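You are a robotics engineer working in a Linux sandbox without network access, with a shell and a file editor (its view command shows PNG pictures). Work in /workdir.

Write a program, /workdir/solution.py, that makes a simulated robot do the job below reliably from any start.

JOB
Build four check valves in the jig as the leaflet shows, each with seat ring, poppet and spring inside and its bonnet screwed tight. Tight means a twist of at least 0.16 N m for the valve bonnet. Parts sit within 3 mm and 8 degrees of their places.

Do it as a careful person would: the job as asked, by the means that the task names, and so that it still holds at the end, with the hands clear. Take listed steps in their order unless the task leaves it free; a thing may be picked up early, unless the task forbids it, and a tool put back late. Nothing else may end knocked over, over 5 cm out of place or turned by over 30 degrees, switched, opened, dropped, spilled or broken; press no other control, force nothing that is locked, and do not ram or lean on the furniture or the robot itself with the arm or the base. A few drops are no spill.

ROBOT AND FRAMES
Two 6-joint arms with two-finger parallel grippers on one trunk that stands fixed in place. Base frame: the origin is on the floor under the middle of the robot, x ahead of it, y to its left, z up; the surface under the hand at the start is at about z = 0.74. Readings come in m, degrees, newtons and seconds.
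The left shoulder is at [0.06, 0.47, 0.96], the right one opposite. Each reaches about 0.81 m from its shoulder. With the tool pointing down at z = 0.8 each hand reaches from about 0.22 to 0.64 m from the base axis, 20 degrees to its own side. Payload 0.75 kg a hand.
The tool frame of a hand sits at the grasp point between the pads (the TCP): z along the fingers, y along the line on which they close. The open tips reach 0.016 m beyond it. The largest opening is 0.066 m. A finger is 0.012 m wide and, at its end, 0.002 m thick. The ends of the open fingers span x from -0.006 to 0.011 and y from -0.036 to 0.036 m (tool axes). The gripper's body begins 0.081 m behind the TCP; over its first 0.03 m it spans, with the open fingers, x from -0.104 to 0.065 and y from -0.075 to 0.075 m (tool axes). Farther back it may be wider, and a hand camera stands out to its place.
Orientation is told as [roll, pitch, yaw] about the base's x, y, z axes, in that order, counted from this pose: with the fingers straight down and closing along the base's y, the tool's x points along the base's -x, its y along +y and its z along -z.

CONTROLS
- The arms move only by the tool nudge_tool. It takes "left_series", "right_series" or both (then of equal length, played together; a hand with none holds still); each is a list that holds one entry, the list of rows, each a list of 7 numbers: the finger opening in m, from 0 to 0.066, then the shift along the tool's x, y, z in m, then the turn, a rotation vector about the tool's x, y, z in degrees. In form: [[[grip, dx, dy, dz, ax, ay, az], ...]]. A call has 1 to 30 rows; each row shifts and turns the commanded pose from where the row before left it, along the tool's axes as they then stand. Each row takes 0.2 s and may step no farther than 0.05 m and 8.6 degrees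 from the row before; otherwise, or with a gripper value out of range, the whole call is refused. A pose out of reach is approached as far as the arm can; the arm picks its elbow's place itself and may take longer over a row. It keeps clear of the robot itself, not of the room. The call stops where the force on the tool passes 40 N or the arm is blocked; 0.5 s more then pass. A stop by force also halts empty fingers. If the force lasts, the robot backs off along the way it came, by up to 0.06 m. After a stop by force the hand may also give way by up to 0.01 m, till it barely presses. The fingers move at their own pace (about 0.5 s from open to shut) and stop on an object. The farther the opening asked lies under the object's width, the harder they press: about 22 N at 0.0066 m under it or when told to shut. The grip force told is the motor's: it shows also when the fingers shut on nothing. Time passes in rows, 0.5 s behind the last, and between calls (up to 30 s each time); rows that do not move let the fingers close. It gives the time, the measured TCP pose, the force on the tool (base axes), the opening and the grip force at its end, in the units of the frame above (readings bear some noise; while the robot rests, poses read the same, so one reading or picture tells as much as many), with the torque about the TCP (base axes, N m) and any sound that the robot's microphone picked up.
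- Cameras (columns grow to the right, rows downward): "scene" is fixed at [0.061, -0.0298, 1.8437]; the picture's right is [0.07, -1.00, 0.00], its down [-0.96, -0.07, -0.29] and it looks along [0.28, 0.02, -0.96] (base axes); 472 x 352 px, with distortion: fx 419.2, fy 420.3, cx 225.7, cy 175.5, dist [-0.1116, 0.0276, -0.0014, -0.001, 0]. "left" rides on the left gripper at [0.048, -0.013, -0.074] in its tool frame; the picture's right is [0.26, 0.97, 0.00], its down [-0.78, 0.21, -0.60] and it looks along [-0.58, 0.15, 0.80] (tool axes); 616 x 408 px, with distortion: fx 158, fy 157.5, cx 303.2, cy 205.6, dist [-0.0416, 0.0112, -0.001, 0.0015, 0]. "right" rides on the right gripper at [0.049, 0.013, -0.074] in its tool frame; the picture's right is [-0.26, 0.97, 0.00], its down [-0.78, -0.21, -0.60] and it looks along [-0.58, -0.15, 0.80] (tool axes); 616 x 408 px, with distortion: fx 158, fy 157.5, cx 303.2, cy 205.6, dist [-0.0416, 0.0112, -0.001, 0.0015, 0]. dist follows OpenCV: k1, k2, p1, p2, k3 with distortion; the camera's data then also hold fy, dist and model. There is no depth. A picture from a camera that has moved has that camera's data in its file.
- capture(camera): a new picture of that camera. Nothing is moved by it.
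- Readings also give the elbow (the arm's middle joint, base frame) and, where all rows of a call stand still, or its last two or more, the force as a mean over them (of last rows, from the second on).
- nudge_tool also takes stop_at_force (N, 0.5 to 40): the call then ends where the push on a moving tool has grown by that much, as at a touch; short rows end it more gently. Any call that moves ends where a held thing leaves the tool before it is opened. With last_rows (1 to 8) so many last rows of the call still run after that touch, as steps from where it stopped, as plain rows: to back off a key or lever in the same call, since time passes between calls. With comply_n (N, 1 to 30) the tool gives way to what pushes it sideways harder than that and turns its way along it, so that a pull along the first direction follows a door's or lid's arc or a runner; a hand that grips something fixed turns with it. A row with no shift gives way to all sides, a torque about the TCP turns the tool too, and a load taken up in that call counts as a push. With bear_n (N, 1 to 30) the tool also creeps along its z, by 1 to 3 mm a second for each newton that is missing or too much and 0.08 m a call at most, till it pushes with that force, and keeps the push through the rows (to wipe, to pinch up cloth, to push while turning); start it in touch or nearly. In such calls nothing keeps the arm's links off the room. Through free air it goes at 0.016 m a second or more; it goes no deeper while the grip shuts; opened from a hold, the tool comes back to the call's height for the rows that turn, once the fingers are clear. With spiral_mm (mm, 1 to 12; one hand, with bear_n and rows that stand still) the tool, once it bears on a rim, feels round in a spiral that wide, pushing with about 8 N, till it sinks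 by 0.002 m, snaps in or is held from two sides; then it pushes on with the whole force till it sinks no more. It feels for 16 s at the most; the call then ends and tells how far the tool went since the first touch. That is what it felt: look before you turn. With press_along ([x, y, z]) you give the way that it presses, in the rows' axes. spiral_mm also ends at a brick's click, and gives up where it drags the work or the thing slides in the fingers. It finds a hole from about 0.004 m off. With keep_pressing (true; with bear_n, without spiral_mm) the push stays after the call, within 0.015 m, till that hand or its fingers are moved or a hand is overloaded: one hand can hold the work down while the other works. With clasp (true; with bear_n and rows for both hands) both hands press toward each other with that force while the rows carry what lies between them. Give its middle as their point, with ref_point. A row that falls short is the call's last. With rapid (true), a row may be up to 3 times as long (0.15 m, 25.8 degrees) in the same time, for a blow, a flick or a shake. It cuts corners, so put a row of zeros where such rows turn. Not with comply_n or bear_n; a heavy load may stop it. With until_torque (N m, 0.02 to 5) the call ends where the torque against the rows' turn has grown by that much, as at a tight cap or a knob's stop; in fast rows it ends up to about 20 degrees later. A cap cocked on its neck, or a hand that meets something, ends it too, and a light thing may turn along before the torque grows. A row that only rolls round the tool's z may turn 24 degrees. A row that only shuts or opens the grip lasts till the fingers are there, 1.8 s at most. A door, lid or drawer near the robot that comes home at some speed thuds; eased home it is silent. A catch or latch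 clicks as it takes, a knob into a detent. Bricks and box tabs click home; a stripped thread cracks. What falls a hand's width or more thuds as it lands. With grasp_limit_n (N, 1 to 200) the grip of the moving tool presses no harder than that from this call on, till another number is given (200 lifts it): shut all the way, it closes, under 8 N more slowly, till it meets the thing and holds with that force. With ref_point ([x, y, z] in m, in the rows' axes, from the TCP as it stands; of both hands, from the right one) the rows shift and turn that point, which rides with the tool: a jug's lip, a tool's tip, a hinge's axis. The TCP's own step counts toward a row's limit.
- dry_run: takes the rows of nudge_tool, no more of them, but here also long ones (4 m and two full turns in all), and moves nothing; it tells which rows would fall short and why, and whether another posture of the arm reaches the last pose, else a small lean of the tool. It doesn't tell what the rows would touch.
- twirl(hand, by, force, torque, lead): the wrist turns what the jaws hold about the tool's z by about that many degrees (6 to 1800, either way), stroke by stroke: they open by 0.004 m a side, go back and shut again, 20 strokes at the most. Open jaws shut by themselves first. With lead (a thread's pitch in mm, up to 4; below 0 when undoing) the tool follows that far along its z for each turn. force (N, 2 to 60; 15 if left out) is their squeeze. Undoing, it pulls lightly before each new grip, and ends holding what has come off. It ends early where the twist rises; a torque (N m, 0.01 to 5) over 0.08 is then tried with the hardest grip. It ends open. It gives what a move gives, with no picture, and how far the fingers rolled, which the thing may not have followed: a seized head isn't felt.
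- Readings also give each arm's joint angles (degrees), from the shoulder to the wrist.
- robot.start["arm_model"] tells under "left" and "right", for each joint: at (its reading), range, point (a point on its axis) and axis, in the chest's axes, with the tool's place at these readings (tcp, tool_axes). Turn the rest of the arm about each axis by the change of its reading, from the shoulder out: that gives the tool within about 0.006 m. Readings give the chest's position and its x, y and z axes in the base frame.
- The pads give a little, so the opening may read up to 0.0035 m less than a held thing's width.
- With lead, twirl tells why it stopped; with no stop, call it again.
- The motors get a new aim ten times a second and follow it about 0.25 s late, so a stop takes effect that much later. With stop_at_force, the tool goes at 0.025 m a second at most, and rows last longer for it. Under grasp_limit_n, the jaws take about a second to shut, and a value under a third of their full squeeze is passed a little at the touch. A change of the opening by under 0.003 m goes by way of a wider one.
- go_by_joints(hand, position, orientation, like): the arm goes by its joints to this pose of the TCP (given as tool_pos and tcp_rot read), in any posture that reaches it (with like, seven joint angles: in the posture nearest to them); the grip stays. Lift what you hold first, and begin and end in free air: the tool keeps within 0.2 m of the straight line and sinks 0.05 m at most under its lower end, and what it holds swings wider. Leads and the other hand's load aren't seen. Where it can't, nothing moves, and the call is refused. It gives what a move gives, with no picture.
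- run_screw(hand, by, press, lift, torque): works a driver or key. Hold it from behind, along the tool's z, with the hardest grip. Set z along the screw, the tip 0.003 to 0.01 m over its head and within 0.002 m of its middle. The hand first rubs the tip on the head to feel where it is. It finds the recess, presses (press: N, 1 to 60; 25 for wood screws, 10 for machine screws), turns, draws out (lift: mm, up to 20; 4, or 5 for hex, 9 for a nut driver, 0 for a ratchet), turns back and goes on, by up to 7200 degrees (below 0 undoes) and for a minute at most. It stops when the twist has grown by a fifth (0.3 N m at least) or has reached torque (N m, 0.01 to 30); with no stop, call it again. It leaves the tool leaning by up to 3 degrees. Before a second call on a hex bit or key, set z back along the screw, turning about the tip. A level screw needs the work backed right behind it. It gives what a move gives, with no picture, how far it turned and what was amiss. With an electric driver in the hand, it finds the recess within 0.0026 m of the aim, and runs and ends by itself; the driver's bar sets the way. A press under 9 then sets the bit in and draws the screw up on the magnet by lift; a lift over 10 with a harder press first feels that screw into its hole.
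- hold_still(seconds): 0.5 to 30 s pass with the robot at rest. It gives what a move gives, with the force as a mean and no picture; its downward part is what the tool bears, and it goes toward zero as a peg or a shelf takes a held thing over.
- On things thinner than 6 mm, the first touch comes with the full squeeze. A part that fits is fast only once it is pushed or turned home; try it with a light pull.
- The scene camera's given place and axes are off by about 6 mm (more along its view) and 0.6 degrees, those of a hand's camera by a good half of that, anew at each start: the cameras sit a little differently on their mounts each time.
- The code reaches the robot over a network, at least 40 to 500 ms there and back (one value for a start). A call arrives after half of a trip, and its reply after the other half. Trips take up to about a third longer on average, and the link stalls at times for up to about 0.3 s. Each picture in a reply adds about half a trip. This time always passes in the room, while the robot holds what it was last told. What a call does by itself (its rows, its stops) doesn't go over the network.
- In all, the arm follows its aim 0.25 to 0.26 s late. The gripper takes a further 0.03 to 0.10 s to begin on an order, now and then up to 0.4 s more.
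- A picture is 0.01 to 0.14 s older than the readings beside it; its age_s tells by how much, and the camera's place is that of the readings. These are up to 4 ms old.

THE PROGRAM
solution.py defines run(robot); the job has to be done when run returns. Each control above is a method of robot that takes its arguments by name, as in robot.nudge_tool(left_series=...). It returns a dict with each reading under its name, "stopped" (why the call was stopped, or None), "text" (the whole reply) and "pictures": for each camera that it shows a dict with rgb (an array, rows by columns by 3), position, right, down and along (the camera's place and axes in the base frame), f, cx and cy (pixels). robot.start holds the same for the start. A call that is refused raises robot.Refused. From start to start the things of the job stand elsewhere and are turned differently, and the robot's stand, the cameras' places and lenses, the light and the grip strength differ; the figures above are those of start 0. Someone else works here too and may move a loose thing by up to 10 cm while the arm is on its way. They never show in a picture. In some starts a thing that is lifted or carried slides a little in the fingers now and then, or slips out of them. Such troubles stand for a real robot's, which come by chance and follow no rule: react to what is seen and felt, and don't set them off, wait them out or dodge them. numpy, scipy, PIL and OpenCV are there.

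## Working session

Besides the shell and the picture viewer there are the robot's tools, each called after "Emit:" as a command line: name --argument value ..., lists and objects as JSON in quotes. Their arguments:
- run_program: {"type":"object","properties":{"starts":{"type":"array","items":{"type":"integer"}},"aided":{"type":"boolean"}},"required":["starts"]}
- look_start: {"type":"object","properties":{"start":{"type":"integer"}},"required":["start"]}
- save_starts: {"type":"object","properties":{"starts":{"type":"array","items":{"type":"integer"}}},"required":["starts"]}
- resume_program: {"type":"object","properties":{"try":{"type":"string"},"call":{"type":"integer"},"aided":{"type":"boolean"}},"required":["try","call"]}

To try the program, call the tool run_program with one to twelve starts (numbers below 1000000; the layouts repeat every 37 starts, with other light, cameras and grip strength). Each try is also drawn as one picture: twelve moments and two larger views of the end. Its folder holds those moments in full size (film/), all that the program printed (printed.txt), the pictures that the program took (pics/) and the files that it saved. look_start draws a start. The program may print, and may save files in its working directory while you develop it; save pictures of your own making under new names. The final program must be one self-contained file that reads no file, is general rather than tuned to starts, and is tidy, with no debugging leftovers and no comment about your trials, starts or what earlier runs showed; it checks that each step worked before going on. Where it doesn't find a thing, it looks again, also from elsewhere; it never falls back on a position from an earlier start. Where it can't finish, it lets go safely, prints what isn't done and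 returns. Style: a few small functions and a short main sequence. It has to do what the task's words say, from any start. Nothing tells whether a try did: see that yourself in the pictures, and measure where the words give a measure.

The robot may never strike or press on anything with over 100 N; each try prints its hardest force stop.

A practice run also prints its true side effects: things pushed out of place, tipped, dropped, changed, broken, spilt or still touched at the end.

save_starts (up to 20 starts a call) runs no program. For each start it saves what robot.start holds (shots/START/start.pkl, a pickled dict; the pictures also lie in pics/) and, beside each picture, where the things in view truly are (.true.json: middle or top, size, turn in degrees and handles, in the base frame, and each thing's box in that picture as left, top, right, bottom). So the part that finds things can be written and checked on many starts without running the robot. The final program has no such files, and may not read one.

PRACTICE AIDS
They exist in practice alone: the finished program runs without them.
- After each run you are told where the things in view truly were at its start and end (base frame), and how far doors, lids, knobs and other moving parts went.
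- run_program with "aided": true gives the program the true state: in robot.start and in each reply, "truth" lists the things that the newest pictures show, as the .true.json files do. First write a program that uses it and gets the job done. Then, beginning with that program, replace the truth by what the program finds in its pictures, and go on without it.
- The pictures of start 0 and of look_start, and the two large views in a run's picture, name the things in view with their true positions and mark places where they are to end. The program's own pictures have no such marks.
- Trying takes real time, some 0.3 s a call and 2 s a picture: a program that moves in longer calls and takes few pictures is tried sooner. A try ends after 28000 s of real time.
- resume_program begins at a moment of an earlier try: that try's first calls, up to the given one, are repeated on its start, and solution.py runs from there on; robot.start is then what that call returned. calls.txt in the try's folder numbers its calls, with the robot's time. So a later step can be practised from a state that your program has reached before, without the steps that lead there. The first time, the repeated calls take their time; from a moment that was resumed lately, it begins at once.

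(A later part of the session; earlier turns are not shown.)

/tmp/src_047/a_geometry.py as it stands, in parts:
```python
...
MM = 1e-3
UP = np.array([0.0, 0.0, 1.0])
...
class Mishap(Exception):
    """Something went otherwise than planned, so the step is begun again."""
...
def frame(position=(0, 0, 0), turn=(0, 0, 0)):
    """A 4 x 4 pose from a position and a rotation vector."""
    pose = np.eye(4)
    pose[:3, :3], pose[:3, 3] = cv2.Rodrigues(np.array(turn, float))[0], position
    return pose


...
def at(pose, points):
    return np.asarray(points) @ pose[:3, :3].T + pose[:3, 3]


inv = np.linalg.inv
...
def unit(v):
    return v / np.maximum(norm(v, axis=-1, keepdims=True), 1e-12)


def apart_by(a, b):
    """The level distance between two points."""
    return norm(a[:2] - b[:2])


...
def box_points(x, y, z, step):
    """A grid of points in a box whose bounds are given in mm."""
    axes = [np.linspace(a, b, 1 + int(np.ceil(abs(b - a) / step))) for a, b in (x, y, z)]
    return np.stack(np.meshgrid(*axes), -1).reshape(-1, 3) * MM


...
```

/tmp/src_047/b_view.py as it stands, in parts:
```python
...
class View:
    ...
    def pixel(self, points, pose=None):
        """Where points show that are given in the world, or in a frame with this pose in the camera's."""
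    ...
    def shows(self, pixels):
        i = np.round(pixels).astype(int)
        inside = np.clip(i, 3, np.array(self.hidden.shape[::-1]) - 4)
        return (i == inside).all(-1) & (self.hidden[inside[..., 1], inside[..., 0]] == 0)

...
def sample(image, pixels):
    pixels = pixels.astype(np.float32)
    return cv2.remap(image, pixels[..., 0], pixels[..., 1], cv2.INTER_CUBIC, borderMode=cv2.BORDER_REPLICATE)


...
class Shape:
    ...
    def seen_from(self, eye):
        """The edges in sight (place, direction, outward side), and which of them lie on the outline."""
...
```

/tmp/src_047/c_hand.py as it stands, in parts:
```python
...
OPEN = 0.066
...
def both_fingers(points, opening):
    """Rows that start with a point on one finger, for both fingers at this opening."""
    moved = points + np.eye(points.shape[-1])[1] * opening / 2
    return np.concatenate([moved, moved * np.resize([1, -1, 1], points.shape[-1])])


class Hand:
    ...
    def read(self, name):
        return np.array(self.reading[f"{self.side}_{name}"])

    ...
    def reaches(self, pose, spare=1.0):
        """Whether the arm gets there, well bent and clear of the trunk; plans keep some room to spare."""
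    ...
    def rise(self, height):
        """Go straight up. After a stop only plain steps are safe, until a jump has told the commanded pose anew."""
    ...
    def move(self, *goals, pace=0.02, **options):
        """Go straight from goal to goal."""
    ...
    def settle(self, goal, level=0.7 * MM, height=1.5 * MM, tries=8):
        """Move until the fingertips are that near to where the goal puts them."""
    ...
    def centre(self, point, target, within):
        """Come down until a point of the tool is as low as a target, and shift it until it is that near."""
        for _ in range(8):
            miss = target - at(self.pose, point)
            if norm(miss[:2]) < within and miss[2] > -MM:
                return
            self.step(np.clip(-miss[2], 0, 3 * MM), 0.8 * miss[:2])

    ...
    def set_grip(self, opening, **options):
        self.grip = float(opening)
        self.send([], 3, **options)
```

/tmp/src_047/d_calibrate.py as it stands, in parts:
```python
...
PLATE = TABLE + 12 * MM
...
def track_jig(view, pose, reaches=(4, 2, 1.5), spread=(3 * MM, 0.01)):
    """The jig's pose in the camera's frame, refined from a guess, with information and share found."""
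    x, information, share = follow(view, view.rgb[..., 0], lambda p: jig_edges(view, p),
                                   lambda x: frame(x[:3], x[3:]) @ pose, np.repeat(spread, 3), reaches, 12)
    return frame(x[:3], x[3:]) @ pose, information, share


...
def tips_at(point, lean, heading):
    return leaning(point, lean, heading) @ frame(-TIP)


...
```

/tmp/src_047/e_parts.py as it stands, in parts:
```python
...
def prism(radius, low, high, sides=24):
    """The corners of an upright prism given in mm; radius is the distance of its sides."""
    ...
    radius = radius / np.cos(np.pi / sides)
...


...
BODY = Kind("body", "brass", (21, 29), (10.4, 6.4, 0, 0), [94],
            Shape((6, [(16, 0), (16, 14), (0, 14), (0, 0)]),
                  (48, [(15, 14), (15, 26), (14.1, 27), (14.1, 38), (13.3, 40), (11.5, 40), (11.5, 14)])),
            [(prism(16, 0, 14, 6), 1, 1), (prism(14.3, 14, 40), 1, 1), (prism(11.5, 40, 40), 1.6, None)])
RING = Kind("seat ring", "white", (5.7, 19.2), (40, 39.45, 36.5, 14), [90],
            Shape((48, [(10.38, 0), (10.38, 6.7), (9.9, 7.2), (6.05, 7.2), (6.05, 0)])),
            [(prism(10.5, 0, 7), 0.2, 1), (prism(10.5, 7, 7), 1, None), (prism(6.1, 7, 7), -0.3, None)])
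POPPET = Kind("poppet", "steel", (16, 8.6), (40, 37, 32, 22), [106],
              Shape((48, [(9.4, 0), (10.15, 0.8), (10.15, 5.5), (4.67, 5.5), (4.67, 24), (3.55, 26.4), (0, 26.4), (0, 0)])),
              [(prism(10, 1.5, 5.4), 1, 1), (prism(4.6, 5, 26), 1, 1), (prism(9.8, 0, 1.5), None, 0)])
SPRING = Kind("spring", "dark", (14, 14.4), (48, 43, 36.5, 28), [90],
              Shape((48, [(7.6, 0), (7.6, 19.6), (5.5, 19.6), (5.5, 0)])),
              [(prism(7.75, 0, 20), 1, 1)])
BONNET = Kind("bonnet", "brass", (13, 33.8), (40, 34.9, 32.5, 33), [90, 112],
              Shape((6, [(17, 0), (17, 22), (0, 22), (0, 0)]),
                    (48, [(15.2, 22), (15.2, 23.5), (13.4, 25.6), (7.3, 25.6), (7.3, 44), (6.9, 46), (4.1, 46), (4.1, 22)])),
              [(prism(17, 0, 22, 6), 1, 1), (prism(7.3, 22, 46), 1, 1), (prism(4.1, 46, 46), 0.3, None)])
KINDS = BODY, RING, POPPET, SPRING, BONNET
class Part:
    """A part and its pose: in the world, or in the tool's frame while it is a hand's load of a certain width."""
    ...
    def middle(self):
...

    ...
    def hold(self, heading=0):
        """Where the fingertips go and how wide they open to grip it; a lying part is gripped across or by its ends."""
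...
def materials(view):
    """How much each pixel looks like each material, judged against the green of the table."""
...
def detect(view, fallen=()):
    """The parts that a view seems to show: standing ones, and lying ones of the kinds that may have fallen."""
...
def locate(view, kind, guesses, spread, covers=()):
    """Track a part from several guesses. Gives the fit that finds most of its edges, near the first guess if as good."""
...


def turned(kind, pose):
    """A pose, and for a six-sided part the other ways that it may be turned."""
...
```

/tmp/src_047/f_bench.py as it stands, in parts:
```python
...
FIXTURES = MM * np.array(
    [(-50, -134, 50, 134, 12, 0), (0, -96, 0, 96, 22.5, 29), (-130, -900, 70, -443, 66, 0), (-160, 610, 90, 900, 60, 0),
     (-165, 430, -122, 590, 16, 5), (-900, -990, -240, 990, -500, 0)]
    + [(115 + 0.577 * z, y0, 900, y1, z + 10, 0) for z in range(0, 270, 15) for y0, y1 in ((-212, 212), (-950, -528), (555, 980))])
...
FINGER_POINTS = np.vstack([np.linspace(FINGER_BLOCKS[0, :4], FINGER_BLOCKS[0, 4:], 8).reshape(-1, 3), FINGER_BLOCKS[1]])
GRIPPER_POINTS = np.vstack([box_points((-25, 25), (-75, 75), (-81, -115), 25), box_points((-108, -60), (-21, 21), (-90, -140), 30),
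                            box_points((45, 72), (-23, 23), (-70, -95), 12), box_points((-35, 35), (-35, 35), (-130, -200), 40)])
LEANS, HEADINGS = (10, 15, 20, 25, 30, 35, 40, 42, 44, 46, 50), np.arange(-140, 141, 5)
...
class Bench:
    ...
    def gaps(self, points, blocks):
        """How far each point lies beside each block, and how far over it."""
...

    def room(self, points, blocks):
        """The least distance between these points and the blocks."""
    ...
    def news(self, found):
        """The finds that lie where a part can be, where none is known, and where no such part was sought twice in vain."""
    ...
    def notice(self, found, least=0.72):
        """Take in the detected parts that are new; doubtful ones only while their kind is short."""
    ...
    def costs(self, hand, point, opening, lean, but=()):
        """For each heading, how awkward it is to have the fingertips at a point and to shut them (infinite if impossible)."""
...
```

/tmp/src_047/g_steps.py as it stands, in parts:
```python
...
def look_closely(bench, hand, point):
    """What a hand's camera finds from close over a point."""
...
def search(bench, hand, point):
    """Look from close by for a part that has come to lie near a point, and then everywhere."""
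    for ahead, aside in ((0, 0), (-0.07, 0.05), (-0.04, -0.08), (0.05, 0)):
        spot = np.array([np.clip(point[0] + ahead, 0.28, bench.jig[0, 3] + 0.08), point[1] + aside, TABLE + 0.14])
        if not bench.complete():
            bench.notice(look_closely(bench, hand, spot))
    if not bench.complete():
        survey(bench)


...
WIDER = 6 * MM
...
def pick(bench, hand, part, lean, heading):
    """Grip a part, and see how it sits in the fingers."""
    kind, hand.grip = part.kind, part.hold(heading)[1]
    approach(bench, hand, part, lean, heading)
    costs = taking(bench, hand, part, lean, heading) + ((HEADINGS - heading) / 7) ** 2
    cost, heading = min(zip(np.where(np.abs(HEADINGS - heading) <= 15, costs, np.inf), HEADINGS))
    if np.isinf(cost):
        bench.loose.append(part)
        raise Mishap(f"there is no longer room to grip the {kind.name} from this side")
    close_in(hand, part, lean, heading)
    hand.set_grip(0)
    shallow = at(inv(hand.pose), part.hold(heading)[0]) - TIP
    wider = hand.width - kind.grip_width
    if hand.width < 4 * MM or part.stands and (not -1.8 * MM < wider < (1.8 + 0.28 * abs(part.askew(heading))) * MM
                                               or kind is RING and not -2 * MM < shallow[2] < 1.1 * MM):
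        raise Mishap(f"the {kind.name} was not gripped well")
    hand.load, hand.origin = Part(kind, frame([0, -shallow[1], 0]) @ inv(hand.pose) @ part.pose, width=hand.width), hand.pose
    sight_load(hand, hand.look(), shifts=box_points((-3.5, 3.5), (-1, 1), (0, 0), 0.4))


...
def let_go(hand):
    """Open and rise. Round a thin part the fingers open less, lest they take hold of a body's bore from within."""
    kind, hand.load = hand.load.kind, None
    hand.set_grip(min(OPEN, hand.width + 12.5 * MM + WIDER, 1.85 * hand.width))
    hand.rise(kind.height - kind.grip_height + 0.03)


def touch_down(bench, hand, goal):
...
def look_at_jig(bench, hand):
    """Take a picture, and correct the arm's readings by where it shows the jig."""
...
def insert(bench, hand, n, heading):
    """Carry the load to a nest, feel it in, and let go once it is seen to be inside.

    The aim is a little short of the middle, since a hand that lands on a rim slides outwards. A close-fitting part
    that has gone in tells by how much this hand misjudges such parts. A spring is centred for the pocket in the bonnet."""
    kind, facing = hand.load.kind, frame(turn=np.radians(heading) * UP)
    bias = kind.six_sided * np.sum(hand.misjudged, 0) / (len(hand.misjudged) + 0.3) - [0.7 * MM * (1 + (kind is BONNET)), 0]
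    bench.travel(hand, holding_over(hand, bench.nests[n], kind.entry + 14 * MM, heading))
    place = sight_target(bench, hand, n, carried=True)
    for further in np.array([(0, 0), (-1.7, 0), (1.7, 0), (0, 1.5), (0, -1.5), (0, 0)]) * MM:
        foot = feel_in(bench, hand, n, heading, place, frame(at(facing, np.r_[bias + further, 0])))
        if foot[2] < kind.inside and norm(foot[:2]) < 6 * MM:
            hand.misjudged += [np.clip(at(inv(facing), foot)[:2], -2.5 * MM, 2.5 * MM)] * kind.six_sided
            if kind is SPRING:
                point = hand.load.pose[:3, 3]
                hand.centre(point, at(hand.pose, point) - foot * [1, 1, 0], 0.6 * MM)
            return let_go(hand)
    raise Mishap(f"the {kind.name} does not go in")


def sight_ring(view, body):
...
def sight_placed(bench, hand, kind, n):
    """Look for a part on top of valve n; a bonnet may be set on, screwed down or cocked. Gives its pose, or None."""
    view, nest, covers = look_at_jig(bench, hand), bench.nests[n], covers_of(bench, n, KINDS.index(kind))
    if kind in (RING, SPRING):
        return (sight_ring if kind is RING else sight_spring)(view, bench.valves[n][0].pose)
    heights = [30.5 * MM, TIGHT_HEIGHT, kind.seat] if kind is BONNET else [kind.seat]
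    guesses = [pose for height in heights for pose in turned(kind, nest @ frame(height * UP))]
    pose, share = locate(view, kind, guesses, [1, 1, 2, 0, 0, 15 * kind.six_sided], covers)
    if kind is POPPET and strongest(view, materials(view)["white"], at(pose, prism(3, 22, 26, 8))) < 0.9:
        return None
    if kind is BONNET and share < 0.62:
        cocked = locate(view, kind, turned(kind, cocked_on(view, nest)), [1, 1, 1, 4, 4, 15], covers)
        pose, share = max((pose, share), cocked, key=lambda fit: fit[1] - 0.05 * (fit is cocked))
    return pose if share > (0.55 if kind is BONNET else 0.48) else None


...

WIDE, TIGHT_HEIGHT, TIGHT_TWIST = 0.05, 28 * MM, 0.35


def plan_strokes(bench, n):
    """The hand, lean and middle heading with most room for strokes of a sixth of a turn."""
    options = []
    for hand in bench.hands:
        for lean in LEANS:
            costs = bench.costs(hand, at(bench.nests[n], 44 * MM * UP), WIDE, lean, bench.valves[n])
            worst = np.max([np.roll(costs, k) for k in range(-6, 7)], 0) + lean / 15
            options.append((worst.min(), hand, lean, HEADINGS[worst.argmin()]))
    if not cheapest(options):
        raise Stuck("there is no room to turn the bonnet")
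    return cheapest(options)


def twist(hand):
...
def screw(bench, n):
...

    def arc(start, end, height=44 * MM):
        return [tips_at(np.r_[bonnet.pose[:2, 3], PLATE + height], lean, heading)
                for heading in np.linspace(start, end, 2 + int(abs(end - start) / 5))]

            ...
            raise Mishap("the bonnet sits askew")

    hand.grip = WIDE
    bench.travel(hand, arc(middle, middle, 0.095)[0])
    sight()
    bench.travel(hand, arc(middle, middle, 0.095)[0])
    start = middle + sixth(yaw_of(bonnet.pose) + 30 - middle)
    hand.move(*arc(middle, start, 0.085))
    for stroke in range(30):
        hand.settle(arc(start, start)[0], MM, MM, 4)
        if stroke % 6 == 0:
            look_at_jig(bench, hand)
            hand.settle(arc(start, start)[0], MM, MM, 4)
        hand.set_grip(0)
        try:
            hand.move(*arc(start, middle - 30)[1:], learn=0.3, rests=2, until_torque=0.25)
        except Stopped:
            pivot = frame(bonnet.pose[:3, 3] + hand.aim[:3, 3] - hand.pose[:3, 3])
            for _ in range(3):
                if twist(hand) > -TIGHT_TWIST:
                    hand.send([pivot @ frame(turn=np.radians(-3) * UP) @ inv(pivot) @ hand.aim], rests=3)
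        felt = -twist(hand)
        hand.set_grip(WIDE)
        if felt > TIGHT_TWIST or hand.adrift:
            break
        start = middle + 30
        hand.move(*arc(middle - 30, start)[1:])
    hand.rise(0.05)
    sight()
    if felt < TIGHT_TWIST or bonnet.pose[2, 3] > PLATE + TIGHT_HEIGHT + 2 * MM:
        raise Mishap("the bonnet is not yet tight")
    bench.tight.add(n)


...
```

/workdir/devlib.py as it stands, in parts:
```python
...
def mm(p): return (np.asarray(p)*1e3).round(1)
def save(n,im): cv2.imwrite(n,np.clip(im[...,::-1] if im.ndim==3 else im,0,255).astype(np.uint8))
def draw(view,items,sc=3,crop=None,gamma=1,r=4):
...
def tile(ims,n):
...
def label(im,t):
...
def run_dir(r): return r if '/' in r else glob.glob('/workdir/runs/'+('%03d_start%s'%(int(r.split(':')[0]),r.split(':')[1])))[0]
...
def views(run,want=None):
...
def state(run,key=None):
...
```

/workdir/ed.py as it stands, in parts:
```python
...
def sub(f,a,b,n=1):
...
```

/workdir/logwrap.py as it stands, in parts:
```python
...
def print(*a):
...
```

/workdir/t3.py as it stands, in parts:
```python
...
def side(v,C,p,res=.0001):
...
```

```bash
cd /workdir && awk '$1>=406' runs/047_start60/log.txt | grep -vE "centre|sink|loose|load|lower|target" | cut -c1-130 | head -30; cat > t151.py <<'P'
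from devlib import *
import time
B=state('47:60','fit seat ring 0')
B=B[0] if isinstance(B,tuple) else B
ring=[p for p in B.loose if p.kind is RING][0]
print(mm(ring.middle), mm(at(inv(B.station),ring.middle)), mm(B.jig[:3,3]))
for h in B.hands:
  for lean in (10,20,30,35,40,44,50,55,60):
    pt,op=ring.hold()
    blocks=B.blocks([ring]); fingers=both_fingers(FINGER_POINTS,op); f0=both_fingers(FINGER_POINTS,0)
    row=[]
    for hd in range(-120,121,10):
        pose=tips_at(pt,lean,hd)
        if h.reaches(pose,0.35):
            p2=tips_at(ring.top+3*MM*UP,lean,hd)
            row.append('%d:f%.0f/g%.0f/s%.0f'%(hd,mm(B.room(at(pose,fingers),blocks)),mm(B.room(at(pose,GRIPPER_POINTS),blocks)),mm(B.room(at(p2,f0),blocks))))
    print(h.side,lean,' '.join(row))
P
python t151.py; sed -n '/^def state/,/^def crops/p' devlib.py
```

```text
406    gripped 19.3 23.2 [-0.5 -0.1  0.6]
406  set_down [428.3 -32.  745.7] lean 46 heading 25
422    put [430.6 -29.3 742. ] yaw 20.2 tilt 0.0
422  pick seat ring right (20, 45) [430.6 -29.3 742. ] yaw 20.2 tilt 0.0 1.00
434    closed in [-0.8 -1.5  0.1]
435    shut 18.9 [428.  -31.3 747. ]
436    gripped 18.9 22.8 [-1.4  0.4  0.4]
436  insert 1 40
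449      settle True 7 [-0.4  0.4 -0.5]
455    FELT seat ring [-1.  -0.3 37.3] shift [-0.5 -0.4] tips 42.6 [-1.6 -1.2  7.1]
458    placed seat ring 1 [ 0.1  0.4 13.8] yaw -0.2 tilt 0.0 0.67
458    CONFIRM seat ring 1 [ 0.1  0.4 13.8] yaw -0.2 tilt 0.0 0.67 
458 STEP fit seat ring 0 t=732
458  drag [655.6 -24.1 745.6]
483 survey [('sea', 659, -21), ('pop', 398, -148), ('bon', 416, 191), ('bon', 652, 86), ('bon', 437, 313), ('pop', 447, -97), ('sp
483  drag [658.8 -20.7 745.6]
507 survey [('sea', 657, -22), ('pop', 447, -97), ('bon', 416, 192), ('bon', 654, 88), ('pop', 398, -148), ('spr', 422, -266), ('b
507  drag [656.8 -21.6 745.6]
531 survey [('sea', 657, -22), ('bon', 416, 190), ('pop', 447, -97), ('spr', 362, -293), ('bon', 437, 314), ('bon', 654, 88), ('po
531  drag [656.8 -22.2 745.6]
555 survey [('sea', 659, -21), ('bon', 416, 190), ('pop', 448, -96), ('bon', 651, 86), ('bon', 437, 310), ('bon', 418, 55), ('spr'
555  drag [658.8 -21.2 745.6]
579 survey [('sea', 657, -21), ('pop', 447, -96), ('bon', 415, 191), ('bon', 654, 88), ('bon', 437, 314), ('pop', 398, -147), ('sp
579  drag [656.8 -21.2 745.6]
603 survey [('sea', 657, -21), ('bon', 416, 190), ('bon', 654, 88), ('spr', 362, -294), ('bon', 437, 313), ('bon', 418, 56), ('pop
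603 PRINT stopped: no seat ring is to be found within reach
603 PRINT not done: valve 1 from the right lacks seat ring, poppet, spring, bonnet, tightening; valve 2 from the right lacks poppe
603 STEP park t=1021
605 END real 1157 s
[655.6 -24.1 745.6] [79.4 35.1  5.6] [576.3 -59.4 752. ]
left 10 
left 20 
left 30 
left 35 
left 40 
left 44 
left 50 
left 55 
left 60 
right 10 
right 20 
right 30 
right 35 
right 40 
right 44 
right 50 
right 55 
right 60 
def state(run,key=None):
    import io
    class U(pickle.Unpickler):
        def persistent_load(s,o): return globals()[o[1:]] if o[0]=='#' else KN[o]
    c=[r['note'] for n,k,r in load_log(run) if n=='note' and r['note'][0]=='checkpoint' and key in (None,r['note'][1])][0]
    B=U(io.BytesIO(c[3])).load()[0]; rd=[r for n,k,r in load_log(run) if r.get('call',0)<=c[2] and 'left_tool_pos' in r][-1]
    for h in B.hands: h.reading=rd
    return B
def crops(items,mode='co',n=6):
```

```bash
cd /workdir && for d in runs/047_start* runs/046_start* runs/045_start*; do echo $d $(tail -n1 $d/log.txt) $(stat -c %y $d/log.txt | cut -c12-19) $(stat -c %y $d/pics/$(ls $d/pics | head -1) | cut -c12-19); done
```

```text
runs/047_start49 1426 END real 3656 s 14:18:53 00:00:00
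runs/047_start50 1357 END real 4056 s 14:25:32 00:00:00
runs/047_start51 1524 END real 4342 s 14:30:50 00:00:00
runs/047_start52 1520 END real 4124 s 14:26:19 00:00:00
runs/047_start53 1357 END real 3440 s 14:15:46 00:00:00
runs/047_start54 1515 END real 4078 s 14:25:32 00:00:00
runs/047_start55 1341 END real 3858 s 14:21:53 00:00:00
runs/047_start56 1599 END real 4403 s 14:30:58 00:00:00
runs/047_start57 1428 END real 3663 s 14:19:00 00:00:00
runs/047_start58 1587 END real 4402 s 14:31:49 00:00:00
runs/047_start59 1588 END real 4269 s 14:29:37 00:00:00
runs/047_start60 605 END real 1157 s 13:37:14 00:00:00
runs/046_start38 631 END real 1111 s 13:09:18 00:00:00
runs/046_start39 762 END real 1353 s 13:13:42 00:00:00
runs/046_start40 633 END real 1235 s 13:11:42 00:00:00
runs/046_start42 640 END real 1267 s 13:12:15 00:00:00
runs/046_start43 646 END real 1298 s 13:12:24 00:00:00
runs/046_start44 552 END real 1001 s 13:07:27 00:00:00
runs/046_start47 582 END real 1225 s 13:11:33 00:00:00
runs/046_start48 546 END real 1046 s 13:08:11 00:00:00
runs/045_start37 841 END real 1774 s 12:07:13 00:00:00
runs/045_start38 1536 END real 3401 s 12:33:49 00:00:00
runs/045_start39 1343 END real 3063 s 12:28:43 00:00:00
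runs/045_start40 1416 END real 3402 s 12:34:25 00:00:00
runs/045_start41 1390 END real 3365 s 12:32:48 00:00:00
runs/045_start42 1401 END real 3405 s 12:33:52 00:00:00
runs/045_start43 1092 END real 2482 s 12:18:34 00:00:00
runs/045_start44 1240 END real 2715 s 12:22:00 00:00:00
runs/045_start45 1401 END real 3400 s 12:34:17 00:00:00
runs/045_start46 1499 END real 3400 s 12:33:23 00:00:00
runs/045_start47 1375 END real 3401 s 12:33:48 00:00:00
runs/045_start48 1328 END real 3332 s 12:32:16 00:00:00
```

```bash
cd /workdir && for d in $(ls -dt runs/*/ | head -60 | grep -vE "04[567]_start"); do [ -f $d/log.txt ] && echo $d $(tail -n1 $d/log.txt | cut -c1-40) $(stat -c %y $d/log.txt | cut -c12-19); done | head -24; cat mkx.py xc.py | cut -c1-220; cat runs/047_start*/log.txt runs/046_start*/log.txt | grep "FELT spring" | sed 's/.*spring \[//; s/\].*//' | awk '{printf "%d ", $3}'; echo; cat runs/047_start*/log.txt | grep "FELT poppet" | sed 's/.*poppet \[//; s/\].*//' | awk '{printf "%d ", $3}'; echo; grep -E "PRINT|STEP fit pop|survey|closely" runs/045_start46/log.txt | awk '$1>380' | cut -c1-150 | head -24
```

```text
runs/044_start28/ 397 END real 289 s 11:34:26
runs/043_start28/ 503 END real 472 s 11:27:06
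runs/042_start28/ 229 END real 13 s 11:18:41
runs/041_start28/ 229 END real 12 s 11:17:45
runs/040_start26/ 577 END real 1100 s 11:10:47
runs/040_start34/ 602 END real 1101 s 11:10:45
runs/040_start28/ 649 END real 1102 s 11:10:46
runs/040_start29/ 650 END real 1020 s 11:09:49
runs/040_start32/ 640 END real 981 s 11:09:13
runs/040_start25/ 474 END real 922 s 11:07:48
runs/039_start35/ 739 END real 1552 s 10:43:47
runs/039_start34/ 464 END real 883 s 10:32:58
runs/039_start30/ 351 END real 578 s 10:27:33
runs/039_start13/ 295 END real 521 s 10:26:36
runs/039_start31/ 313 END real 494 s 10:26:31
runs/039_start28/ 267 END real 454 s 10:25:51
runs/039_start32/ 265 END real 444 s 10:25:40
runs/039_start29/ 261 END real 442 s 10:25:17
runs/037_start34/ 2328 END real 4634 s 09:39:48
runs/037_start28/ 1741 END real 3674 s 09:25:05
runs/037_start27/ 1453 END real 3195 s 09:16:28
runs/037_start26/ 1550 END real 3051 s 09:14:47
runs/037_start33/ 1443 END real 3088 s 09:14:39
runs/037_start35/ 1510 END real 2856 s 09:10:48
import sys,pickle,base64,os
# mkx.py exp run:call ... : resume build keyed by time
from devlib import run_dir
S={}
for a in sys.argv[2:]:
    r,s,c=a.split(':'); d=run_dir(r+':'+s); L=pickle.load(open(d+'/log.pkl','rb')); c=int(c)
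    cp=[x['note'] for n,k,x in L if n=='note' and x['note'][0]=='checkpoint' and x['note'][2]<=c][-1]
    x=[x for n,k,x in L if x.get('call')==c][0]; assert 'left_tool_pos' in x or print(a,'no readings') or 1
    t=float(open(d+'/calls.txt').read().split('\n%d '%c)[1].split()[0])
    S[t]=(base64.b64encode(cp[3]).decode(),cp[1],c); print(os.path.basename(d),c,cp[1],t,x.get('time_s'))
os.system('cat src/[a-y]_*.py > solution.py')
open('solution.py','a').write('\nSTATES=%r\n'%S+open(sys.argv[1]).read()+open('logwrap.py').read()+'''
_run2 = run
def run(robot):
    global STATE, KEY, set_up
    STATE, KEY, CALLS[0] = STATES[min(STATES, key=lambda t: abs(t-robot.start['time_s']))]
    def set_up(hands):
        B = restore(RB[0])[0]
        for h in B.hands: h.aim, h.adrift, h.load, h.grip = h.read_pose(), True, None, h.width; h.rise(.03)
        return B
    Hand.__init__ = lambda s, *a: None
    _run2(robot)
''')
CAP=4; LIMIT=900
def build(bench):
    w=KEY.split(); kind=[k for k in KINDS if k.name==' '.join(w[1:-1])][0]; n=int(w[-1])
    ps=bench.standing(kind)
    confirm(bench,kind,n)
    bench.loose=[p for p in bench.loose if p.kind is not kind]; Bench.complete=lambda s:True
    persist(bench,fit,kind,n)
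36 35 36 35 36 35 35 36 34 33 35 36 36 36 35 33 33 35 37 34 35 36 35 36 37 37 34 37 33 35 37 34 35 34 33 35 36 36 28 35 33 33 36 37 34 34 36 36 36 33 35 36 34 35 36 35 36 36 35 37 37 36 35 36 33 36 36 34 
28 30 31 32 32 30 29 32 31 32 28 31 31 31 31 31 31 30 29 30 30 32 29 32 32 31 30 31 32 31 31 31 30 31 29 32 27 28 31 31 32 29 28 32 
485 STEP fit poppet 1 t=832
515 STEP fit poppet 0 t=876
552 STEP fit poppet 2 t=937
584 STEP fit poppet 3 t=990
635 PRINT trying again: stopped in row 13 (left hand): the held thing left the tool; the commanded pose is now the measured one
640  closely left [448.4  69. ] [('spr', 0.78)]
643  closely left [378.4 119. ] []
646  closely left [408.4 -11. ] []
649  closely left [498.4  69. ] []
678  closely left [488.2 278.8] []
681  closely left [373.4 265.4] []
684  closely left [490.  357.3] []
713  closely left [437.6 128.3] []
719  closely right [ 816.4 -396.1] []
749  closely left [403.  256.9] [('bod', 0.89), ('bon', 0.92)]
749 survey [('bon', 464, 322), ('bon', 459, 250), ('spr', 549, -170), ('bon', 449, 106), ('bon', 379, 242), ('spr', 466, -233), ('spr', 586, -329), ('
```

```bash
cd /workdir && cat > p1.py <<'P'
from ed import *
g='src/g_steps.py'; f='src/f_bench.py'
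sub(g,'''    """Open and rise. Round a thin part the fingers open less, lest they take hold of a body's bore from within."""
    kind, hand.load = hand.load.kind, None
    hand.set_grip(min(OPEN, hand.width + 12.5 * MM + WIDER, 1.85 * hand.width))
''','''    """Open and rise. Round a thin part the fingers open less, lest they take hold of a body's bore from within."""
    kind, held, hand.load = hand.load.kind, hand.width, None
    hand.set_grip(min(OPEN, held + 12.5 * MM + WIDER, 1.85 * held))
    if hand.width < hand.grip - 3 * MM:
        hand.set_grip((held + hand.width) / 2 + 0.5 * MM)
''')
sub(g,'''                point = hand.load.pose[:3, 3]
                hand.centre(point, at(hand.pose, point) - foot * [1, 1, 0], 0.6 * MM)
''','''                point = hand.load.pose[:3, 3]
                target = at(hand.pose, point) - foot + max(foot[2], kind.release - 2 * MM) * UP
                if foot[2] < kind.release - 4 * MM:
                    hand.rise(kind.release - foot[2])
                hand.centre(point, target, 0.6 * MM)
''')
sub(g,'''    if kind in (RING, SPRING):
        return (sight_ring''','''    rim = view.pixel(at(nest, prism(13, 30, 39)))
    if kind is not BODY and view.shows(rim).sum() > 20 and sample(materials(view)["brass"], rim[None])[0][view.shows(rim)].mean() < 0.15:
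        bench.valves[n].clear()
        raise Mishap("the body has left its nest")
    if kind in (RING, SPRING):
        return (sight_ring''')
sub(g,'''        hand.set_grip(0)
        try:
            hand.move(*arc(start, middle - 30)[1:]''','''        hand.set_grip(0)
        if hand.width < 0.03:
            raise Mishap("the bonnet is not between the fingers")
        try:
            hand.move(*arc(start, middle - 30)[1:]''')
sub(g,"if twist(hand) > -TIGHT_TWIST:","if twist(hand) > -TIGHT_TWIST and hand.width > 0.03:")
P
python p1.py; cat ed.py; cat > t152.py <<'P'
from devlib import *
import sys
# brass share at rim in confirm views
def br(v,nest):
    rim=v.pixel(at(nest,prism(13,30,39))); s=v.shows(rim)
    return round(float(sample(materials(v)['brass'],rim[None])[0][s].mean()),2) if s.sum()>20 else None
import re
for run in ('47:58','47:55','47:52','47:57'):
    B=state(run,'fit body 1') if 0 else state(run,'clear_behind_jig')
    rows=[(int(l.split()[0]),l) for l in open(run_dir(run)+'/log.txt') if '   placed ' in l and 'body' not in l]
    want={c:int(re.search(r'(ring|poppet|spring|bonnet) (\d)',l).group(2)) for c,l in rows}
    print(run,[(v.call,br(v,B.nests[want[v.call]])) for v in views(run,set(want))])
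P
python t152.py; python - <<'P'
from devlib import *
ims=[label(draw(v,[],2.2,(200,130,240,220)),str(v.call)) for v in views('47:56',{946,959,962,965,968,971})]
save('v/a.png',tile(ims,3))
P
```

```text
import os
def _p(f):
    for c in (f,'/workdir/'+f,'/workdir/src/'+f):
        if os.path.exists(c): return c
    raise FileNotFoundError(f)
def sub(f,a,b,n=1):
    f=_p(f); s=open(f).read(); assert a in s,(f,a); open(f,'w').write(s.replace(a,b,n))
def cut(f,a,b,new):
    """replace from the start of a up to (not including) b"""
    f=_p(f); s=open(f).read(); i=s.index(a); j=s.index(b,i) if b else len(s); open(f,'w').write(s[:i]+new+s[j:])
47:58 [(294, 1.01), (334, 0.99), (367, 0.95), (433, 1.0), (463, 0.98), (500, 0.84), (531, 0.91), (564, 0.94), (606, 0.73), (649, 0.67), (692, 0.94), (699, 0.0), (773, 0.76), (804, 1.02), (807, 1.07), (941, 1.07), (970, 1.06), (977, 0.99), (1121, 1.0), (1151, 1.03), (1154, 0.99), (1157, 0.99), (1160, 1.01), (1235, 0.98), (1238, 1.03), (1437, 0.97), (1440, 1.05), (1443, 1.09), (1446, 1.06), (1559, 1.05), (1562, 1.09), (1565, 1.06)]
47:55 [(301, 0.93), (359, 0.86), (391, 0.92), (419, 0.9), (451, 0.85), (481, 0.84), (507, 0.89), (535, 0.82), (568, 0.69), (601, 0.7), (637, 0.67), (670, 0.65), (697, 0.95), (700, 0.98), (816, 0.96), (850, 0.87), (856, 0.96), (974, 0.98), (1034, 0.96), (1037, 0.96), (1155, 0.99), (1218, 0.94), (1221, 0.9), (1339, 0.98)]
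47:52 [(282, 1.0), (315, 1.06), (318, 0.98), (355, 1.06), (391, 1.06), (423, 0.87), (453, 0.88), (520, 0.96), (555, 0.93), (593, 0.7), (629, 0.73), (696, 0.72), (732, 0.69), (764, 1.08), (767, 1.05), (924, 1.06), (959, 1.09), (962, 1.06), (1094, 1.13), (1098, 1.05), (1114, 1.06), (1117, 1.03), (1129, 1.07), (1163, 0.99), (1166, 1.08), (1300, 1.05), (1377, 0.96), (1380, 0.9), (1504, 1.0), (1507, 0.92), (1518, 1.01)]
47:57 [(260, 0.94), (294, 1.0), (328, 0.98), (392, 0.92), (424, 0.88), (455, 0.92), (491, 0.85), (554, 0.88), (585, 0.64), (616, 0.68), (655, 0.67), (720, 0.73), (750, 0.99), (753, 1.0), (899, 1.0), (927, 1.03), (933, 0.97), (1075, 0.98), (1113, 0.95), (1116, 0.99), (1243, 0.99), (1286, 0.93), (1289, 0.98), (1426, 0.98)]
```

View /workdir/v/a.png

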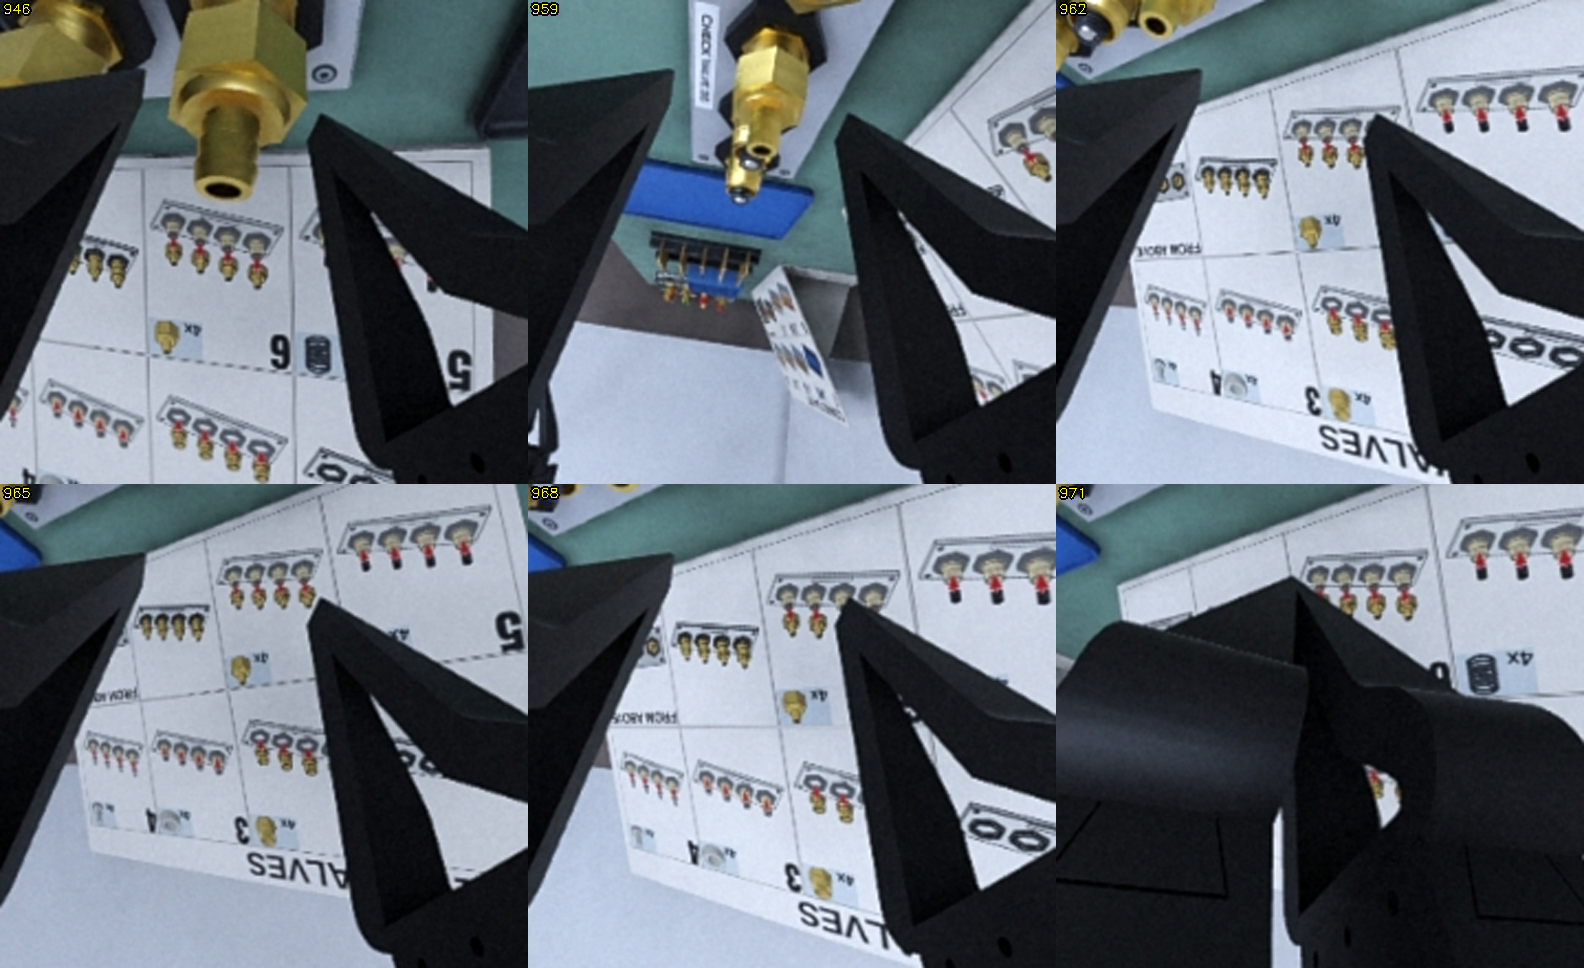

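```bash
cd /workdir && cat > t153.py <<'P'
from devlib import *
B=state('47:56','fit bonnet 3'); nest=B.nests[3]
ims=[]
for v in views('47:56',{946,959,962,965,968}):
    seen,_,sh=track_jig(v,inv(v.pose)@B.jig,(5,3,2,1.5)); v.pose=B.jig@inv(seen)
    best=[]
    for z in (0,8):
        foot=nest@frame(z*MM*UP); axes=unit(box_points((-40,40),(-40,40),(74,74),0.8))
        lip,hole=(sample(v.rgb[...,0],v.pixel(at(foot,74*MM*axes[:,None]+prism(r,0,0,12)))) for r in (5.6,2.5))
        g=foot@frame(turn=np.cross(UP,axes[np.argmax(lip.min(1)+lip.mean(1)-2*hole.mean(1))]))@frame(28*MM*UP)
        p,s=locate(v,BONNET,turned(BONNET,g),[2,2,2,4,4,15])
        q=inv(nest)@p
        print(v.call,z,'jig %.2f'%sh,'share %.2f'%s,'bonnet foot',mm(q[:3,3]),'body foot',mm(at(q,-28*MM*UP)),'tilt %.0f'%np.degrees(np.arccos(q[2,2])))
        best.append((s,p))
    p=max(best,key=first)[1]
    u=v.pixel(at(nest,35*MM*UP)); e=BONNET.shape.seen_from(at(inv(p),v.pose[:3,3]))[0]
    ims.append(label(draw(v,[],3,(int(u[0])-80,max(0,int(u[1])-80),160,160)),str(v.call)))
save('v/a.png',tile(ims,3))
P
python t153.py
```

```text
946 0 jig 0.53 share 0.71 bonnet foot [-0.   0.1 28.1] body foot [-0.1 -0.3  0.1] tilt 1
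946 8 jig 0.53 share 0.34 bonnet foot [ 1.2  5.3 35.3] body foot [-0.4  1.   7.6] tilt 9
959 0 jig 0.56 share 0.49 bonnet foot [ 8.4 -0.1 28.6] body foot [-1.1  1.6  2.3] tilt 20
959 8 jig 0.56 share 0.67 bonnet foot [ 9.2 -0.6 33.1] body foot [-1.3  0.2  7.1] tilt 22
962 0 jig 0.56 share 0.57 bonnet foot [ 8.7 -1.6 28.8] body foot [-1.5 -0.3  2.7] tilt 22
962 8 jig 0.56 share 0.72 bonnet foot [ 9.2 -0.7 33.4] body foot [-1.1 -0.   7.4] tilt 22
965 0 jig 0.59 share 0.61 bonnet foot [ 8.  -1.  28.7] body foot [-2.6  0.5  2.9] tilt 22
965 8 jig 0.59 share 0.73 bonnet foot [ 9.1 -0.5 33.8] body foot [-1.5  0.4  7.9] tilt 22
968 0 jig 0.54 share 0.47 bonnet foot [ 9.1 -0.6 29.5] body foot [-1.   1.2  3.4] tilt 21
968 8 jig 0.54 share 0.69 bonnet foot [ 9.1 -0.5 33.4] body foot [-1.3  0.3  7.5] tilt 22
```

View /workdir/v/a.png

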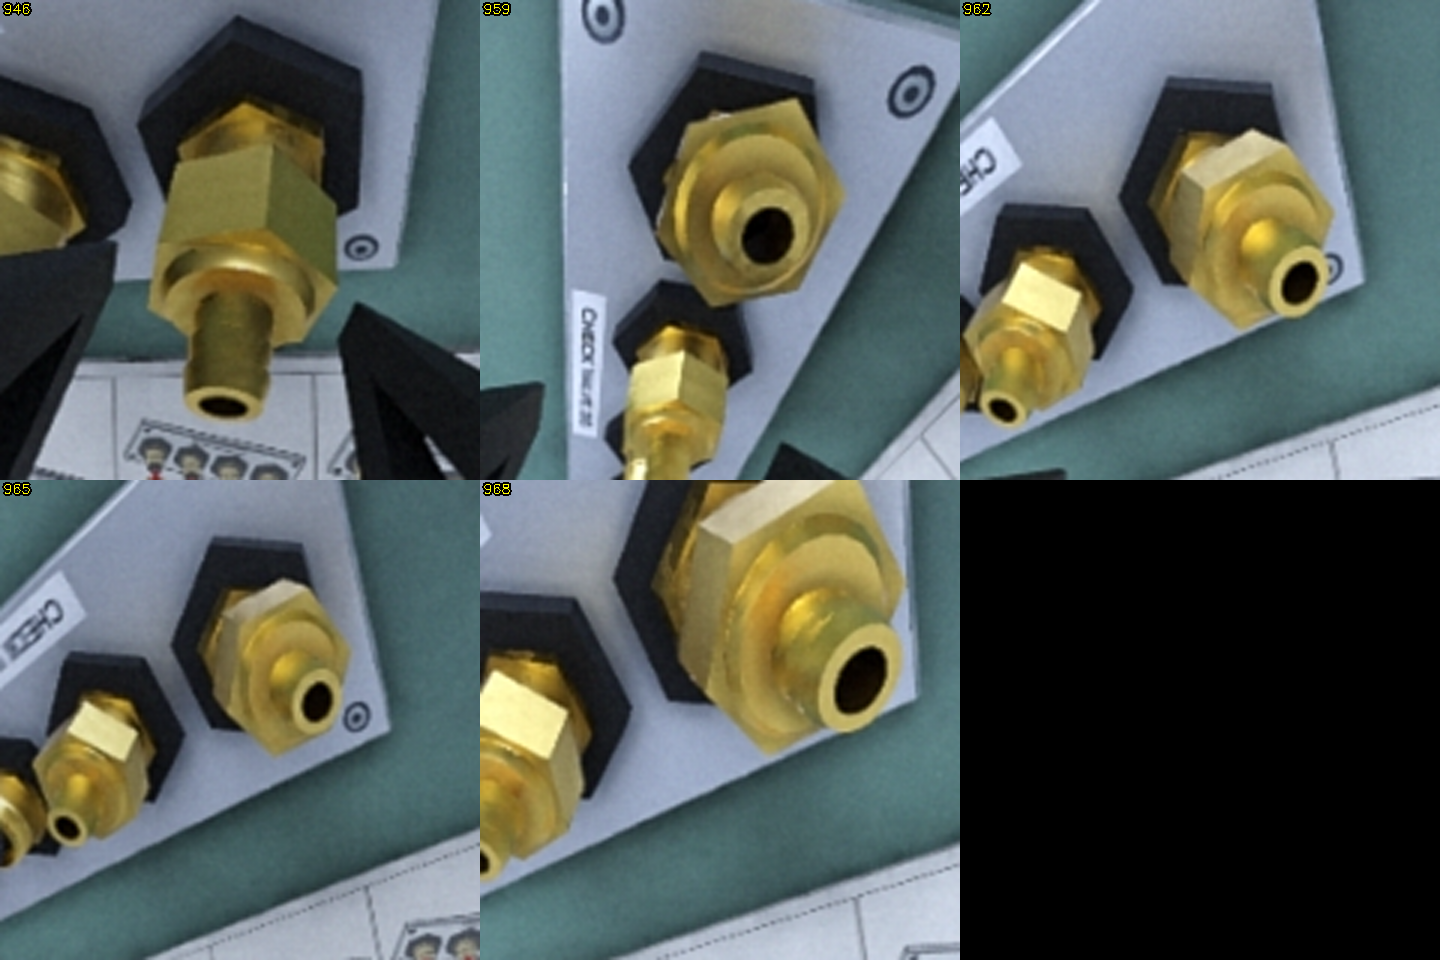

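```bash
cd /workdir && cat > p2.py <<'P'
from ed import *
g='src/g_steps.py'
sub(g,'''WIDE, TIGHT_HEIGHT, TIGHT_TWIST = 0.05, 28 * MM, 0.35
''','''WIDE, TIGHT_HEIGHT, TIGHT_TWIST = 0.05, 28 * MM, 0.35
STROKE_GRIP, STROKE_LEAD = 12.5 * MM, 0.25 * MM
''')
sub(g,"at(bench.nests[n], 44 * MM * UP), WIDE","at(bench.nests[n], (TIGHT_HEIGHT + STROKE_GRIP) * UP), WIDE")
sub(g,'''    def arc(start, end, height=44 * MM):
        return [tips_at(np.r_[bonnet.pose[:2, 3], PLATE + height], lean, heading)
''','''    def arc(start, end, height):
        return [tips_at(np.r_[bonnet.pose[:2, 3], PLATE + height], lean, heading)
''')
sub(g,'''    for stroke in range(30):
        hand.settle(arc(start, start)[0], MM, MM, 4)
        if stroke % 6 == 0:
            look_at_jig(bench, hand)
            hand.settle(arc(start, start)[0], MM, MM, 4)
''','''    for stroke in range(30):
        height = STROKE_GRIP + np.clip(bonnet.pose[2, 3] - PLATE - stroke * STROKE_LEAD, TIGHT_HEIGHT, BONNET.release - MM)
        turn = arc(start, middle - 30, height)
        hand.settle(turn[0], MM, MM, 4)
        if stroke % 6 == 0:
            look_at_jig(bench, hand)
            hand.settle(turn[0], MM, MM, 4)
''')
sub(g,"hand.move(*arc(start, middle - 30)[1:], learn","hand.move(*turn[1:], learn")
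sub(g,"hand.move(*arc(middle - 30, start)[1:])","hand.move(*arc(middle - 30, start, height)[1:])")

sub(g,'''            bench.notice(look_closely(bench, hand, spot))
''','''            found = look_closely(bench, hand, spot)
            bench.notice(found)
            bench.strays += [part for part in bench.news(found) if part.likeness > 0.68]
''') if "bench.notice(look_closely(bench, hand, spot))" in open(g).read() else None
P
python p2.py; grep -n "look_closely(bench, hand, spot)" src/*.py; grep -n "^# ---" src/*.py; cat > t154.py <<'P'
from devlib import *
for run in ('47:52','47:54','47:56','45:46'):
    B=state(run,'fit bonnet 0') if run!='45:46' else None
    if not B: continue
    B.valves=[[Part(k,B.nests[n]@frame(k.seat*UP)) for k in KINDS] for n in range(4)]; B.loose=[]
    out=[]
    for n in range(4):
        row=[]
        for h in (16,12.5):
            globals()['STROKE_GRIP']=h*MM; plan_strokes.__globals__['STROKE_GRIP']=h*MM
            r=plan_strokes(B,n); row.append((r[0].side[0],r[1],int(r[2])))
        out.append(row)
    print(run,out)
B=state('45:46','fit poppet 3')
for v in views('45:46',{640,643,646,649}):
    f=B.news(detect(v,[POPPET])); print(v.call,[(p.kind.name,p.stands,mm(p.middle),round(p.likeness,2), mm(B.gaps(p.middle[None],FIXTURES)[0].min())) for p in f])
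    if v.call==640: s=f[0]
B.loose=[p for p in B.loose if p.kind is not POPPET]
print([(p.kind.name,mm(p.middle)) for p in B.loose if apart_by(p.middle,s.middle)<.07], mm(B.jig[:3,3]))
for op in (0.03,0.034,0):
  for h in B.hands:
    for lean in (10,20,30,40):
        c=B.costs(h,s.middle,op,lean); print(op,h.side,lean,[(int(a),round(b,1)) for a,b in zip(HEADINGS,c) if np.isfinite(b)][::2])
P
python t154.py; head -12 devlib.py | cut -c1-200
```

```text
src/g_steps.py:84:            found = look_closely(bench, hand, spot)
src/a_geometry.py:28:# ---------------------------------------------------------------- geometry
src/b_view.py:3:# ---------------------------------------------------------------- pictures and edge models
src/c_hand.py:3:# ---------------------------------------------------------------- the arms
src/d_calibrate.py:3:# ---------------------------------------------------------------- the jig, and calibration by it
src/e_parts.py:3:# ---------------------------------------------------------------- the parts, and finding them
src/f_bench.py:3:# ---------------------------------------------------------------- the bench, and ways across it
src/g_steps.py:3:# ---------------------------------------------------------------- looking round and planning
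src/g_steps.py:164:# ---------------------------------------------------------------- taking a part and setting it down
src/g_steps.py:316:# ---------------------------------------------------------------- putting a part in its valve
src/g_steps.py:608:# ---------------------------------------------------------------- screwing a bonnet tight
src/g_steps.py:682:# ---------------------------------------------------------------- the job
import glob,pickle,json,sys,time
for _f in sorted(glob.glob('/workdir/src/[a-y]_*.py')): exec(compile(open(_f).read(),_f,'exec'))
np.set_printoptions(precision=4,suppress=True,linewidth=200)
def mm(p): return (np.asarray(p)*1e3).round(1)
def save(n,im): cv2.imwrite(n,np.clip(im[...,::-1] if im.ndim==3 else im,0,255).astype(np.uint8))
def draw(view,items,sc=3,crop=None,gamma=1,r=4):
    rgb=view.rgb if crop is None else cv2.getRectSubPix(view.rgb,(crop[2],crop[3]),(crop[0]+(crop[2]-1)/2,crop[1]+(crop[3]-1)/2))
    o=np.array([0,0] if crop is None else crop[:2])
    im=np.clip(cv2.resize(255*(rgb/255)**gamma,None,fx=sc,fy=sc,interpolation=cv2.INTER_CUBIC),0,255).astype(np.uint8)
    for uv,col in items:
        for p in np.reshape(uv,(-1,2)):
            if np.abs(p).max()<2000: cv2.circle(im,tuple(np.round(((p-o+.5)*sc-.5)*4).astype(int).tolist()),r,col,-1,cv2.LINE_AA,2)Traceback (most recent call last):
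  File "/workdir/t154.py", line 11, in <module>
    r=plan_strokes(B,n); row.append((r[0].side[0],r[1],int(r[2])))
  File "/workdir/src/g_steps.py", line 623, in plan_strokes
    raise Stuck("there is no room to turn the bonnet")
devlib.Stuck: there is no room to turn the bonnet
```

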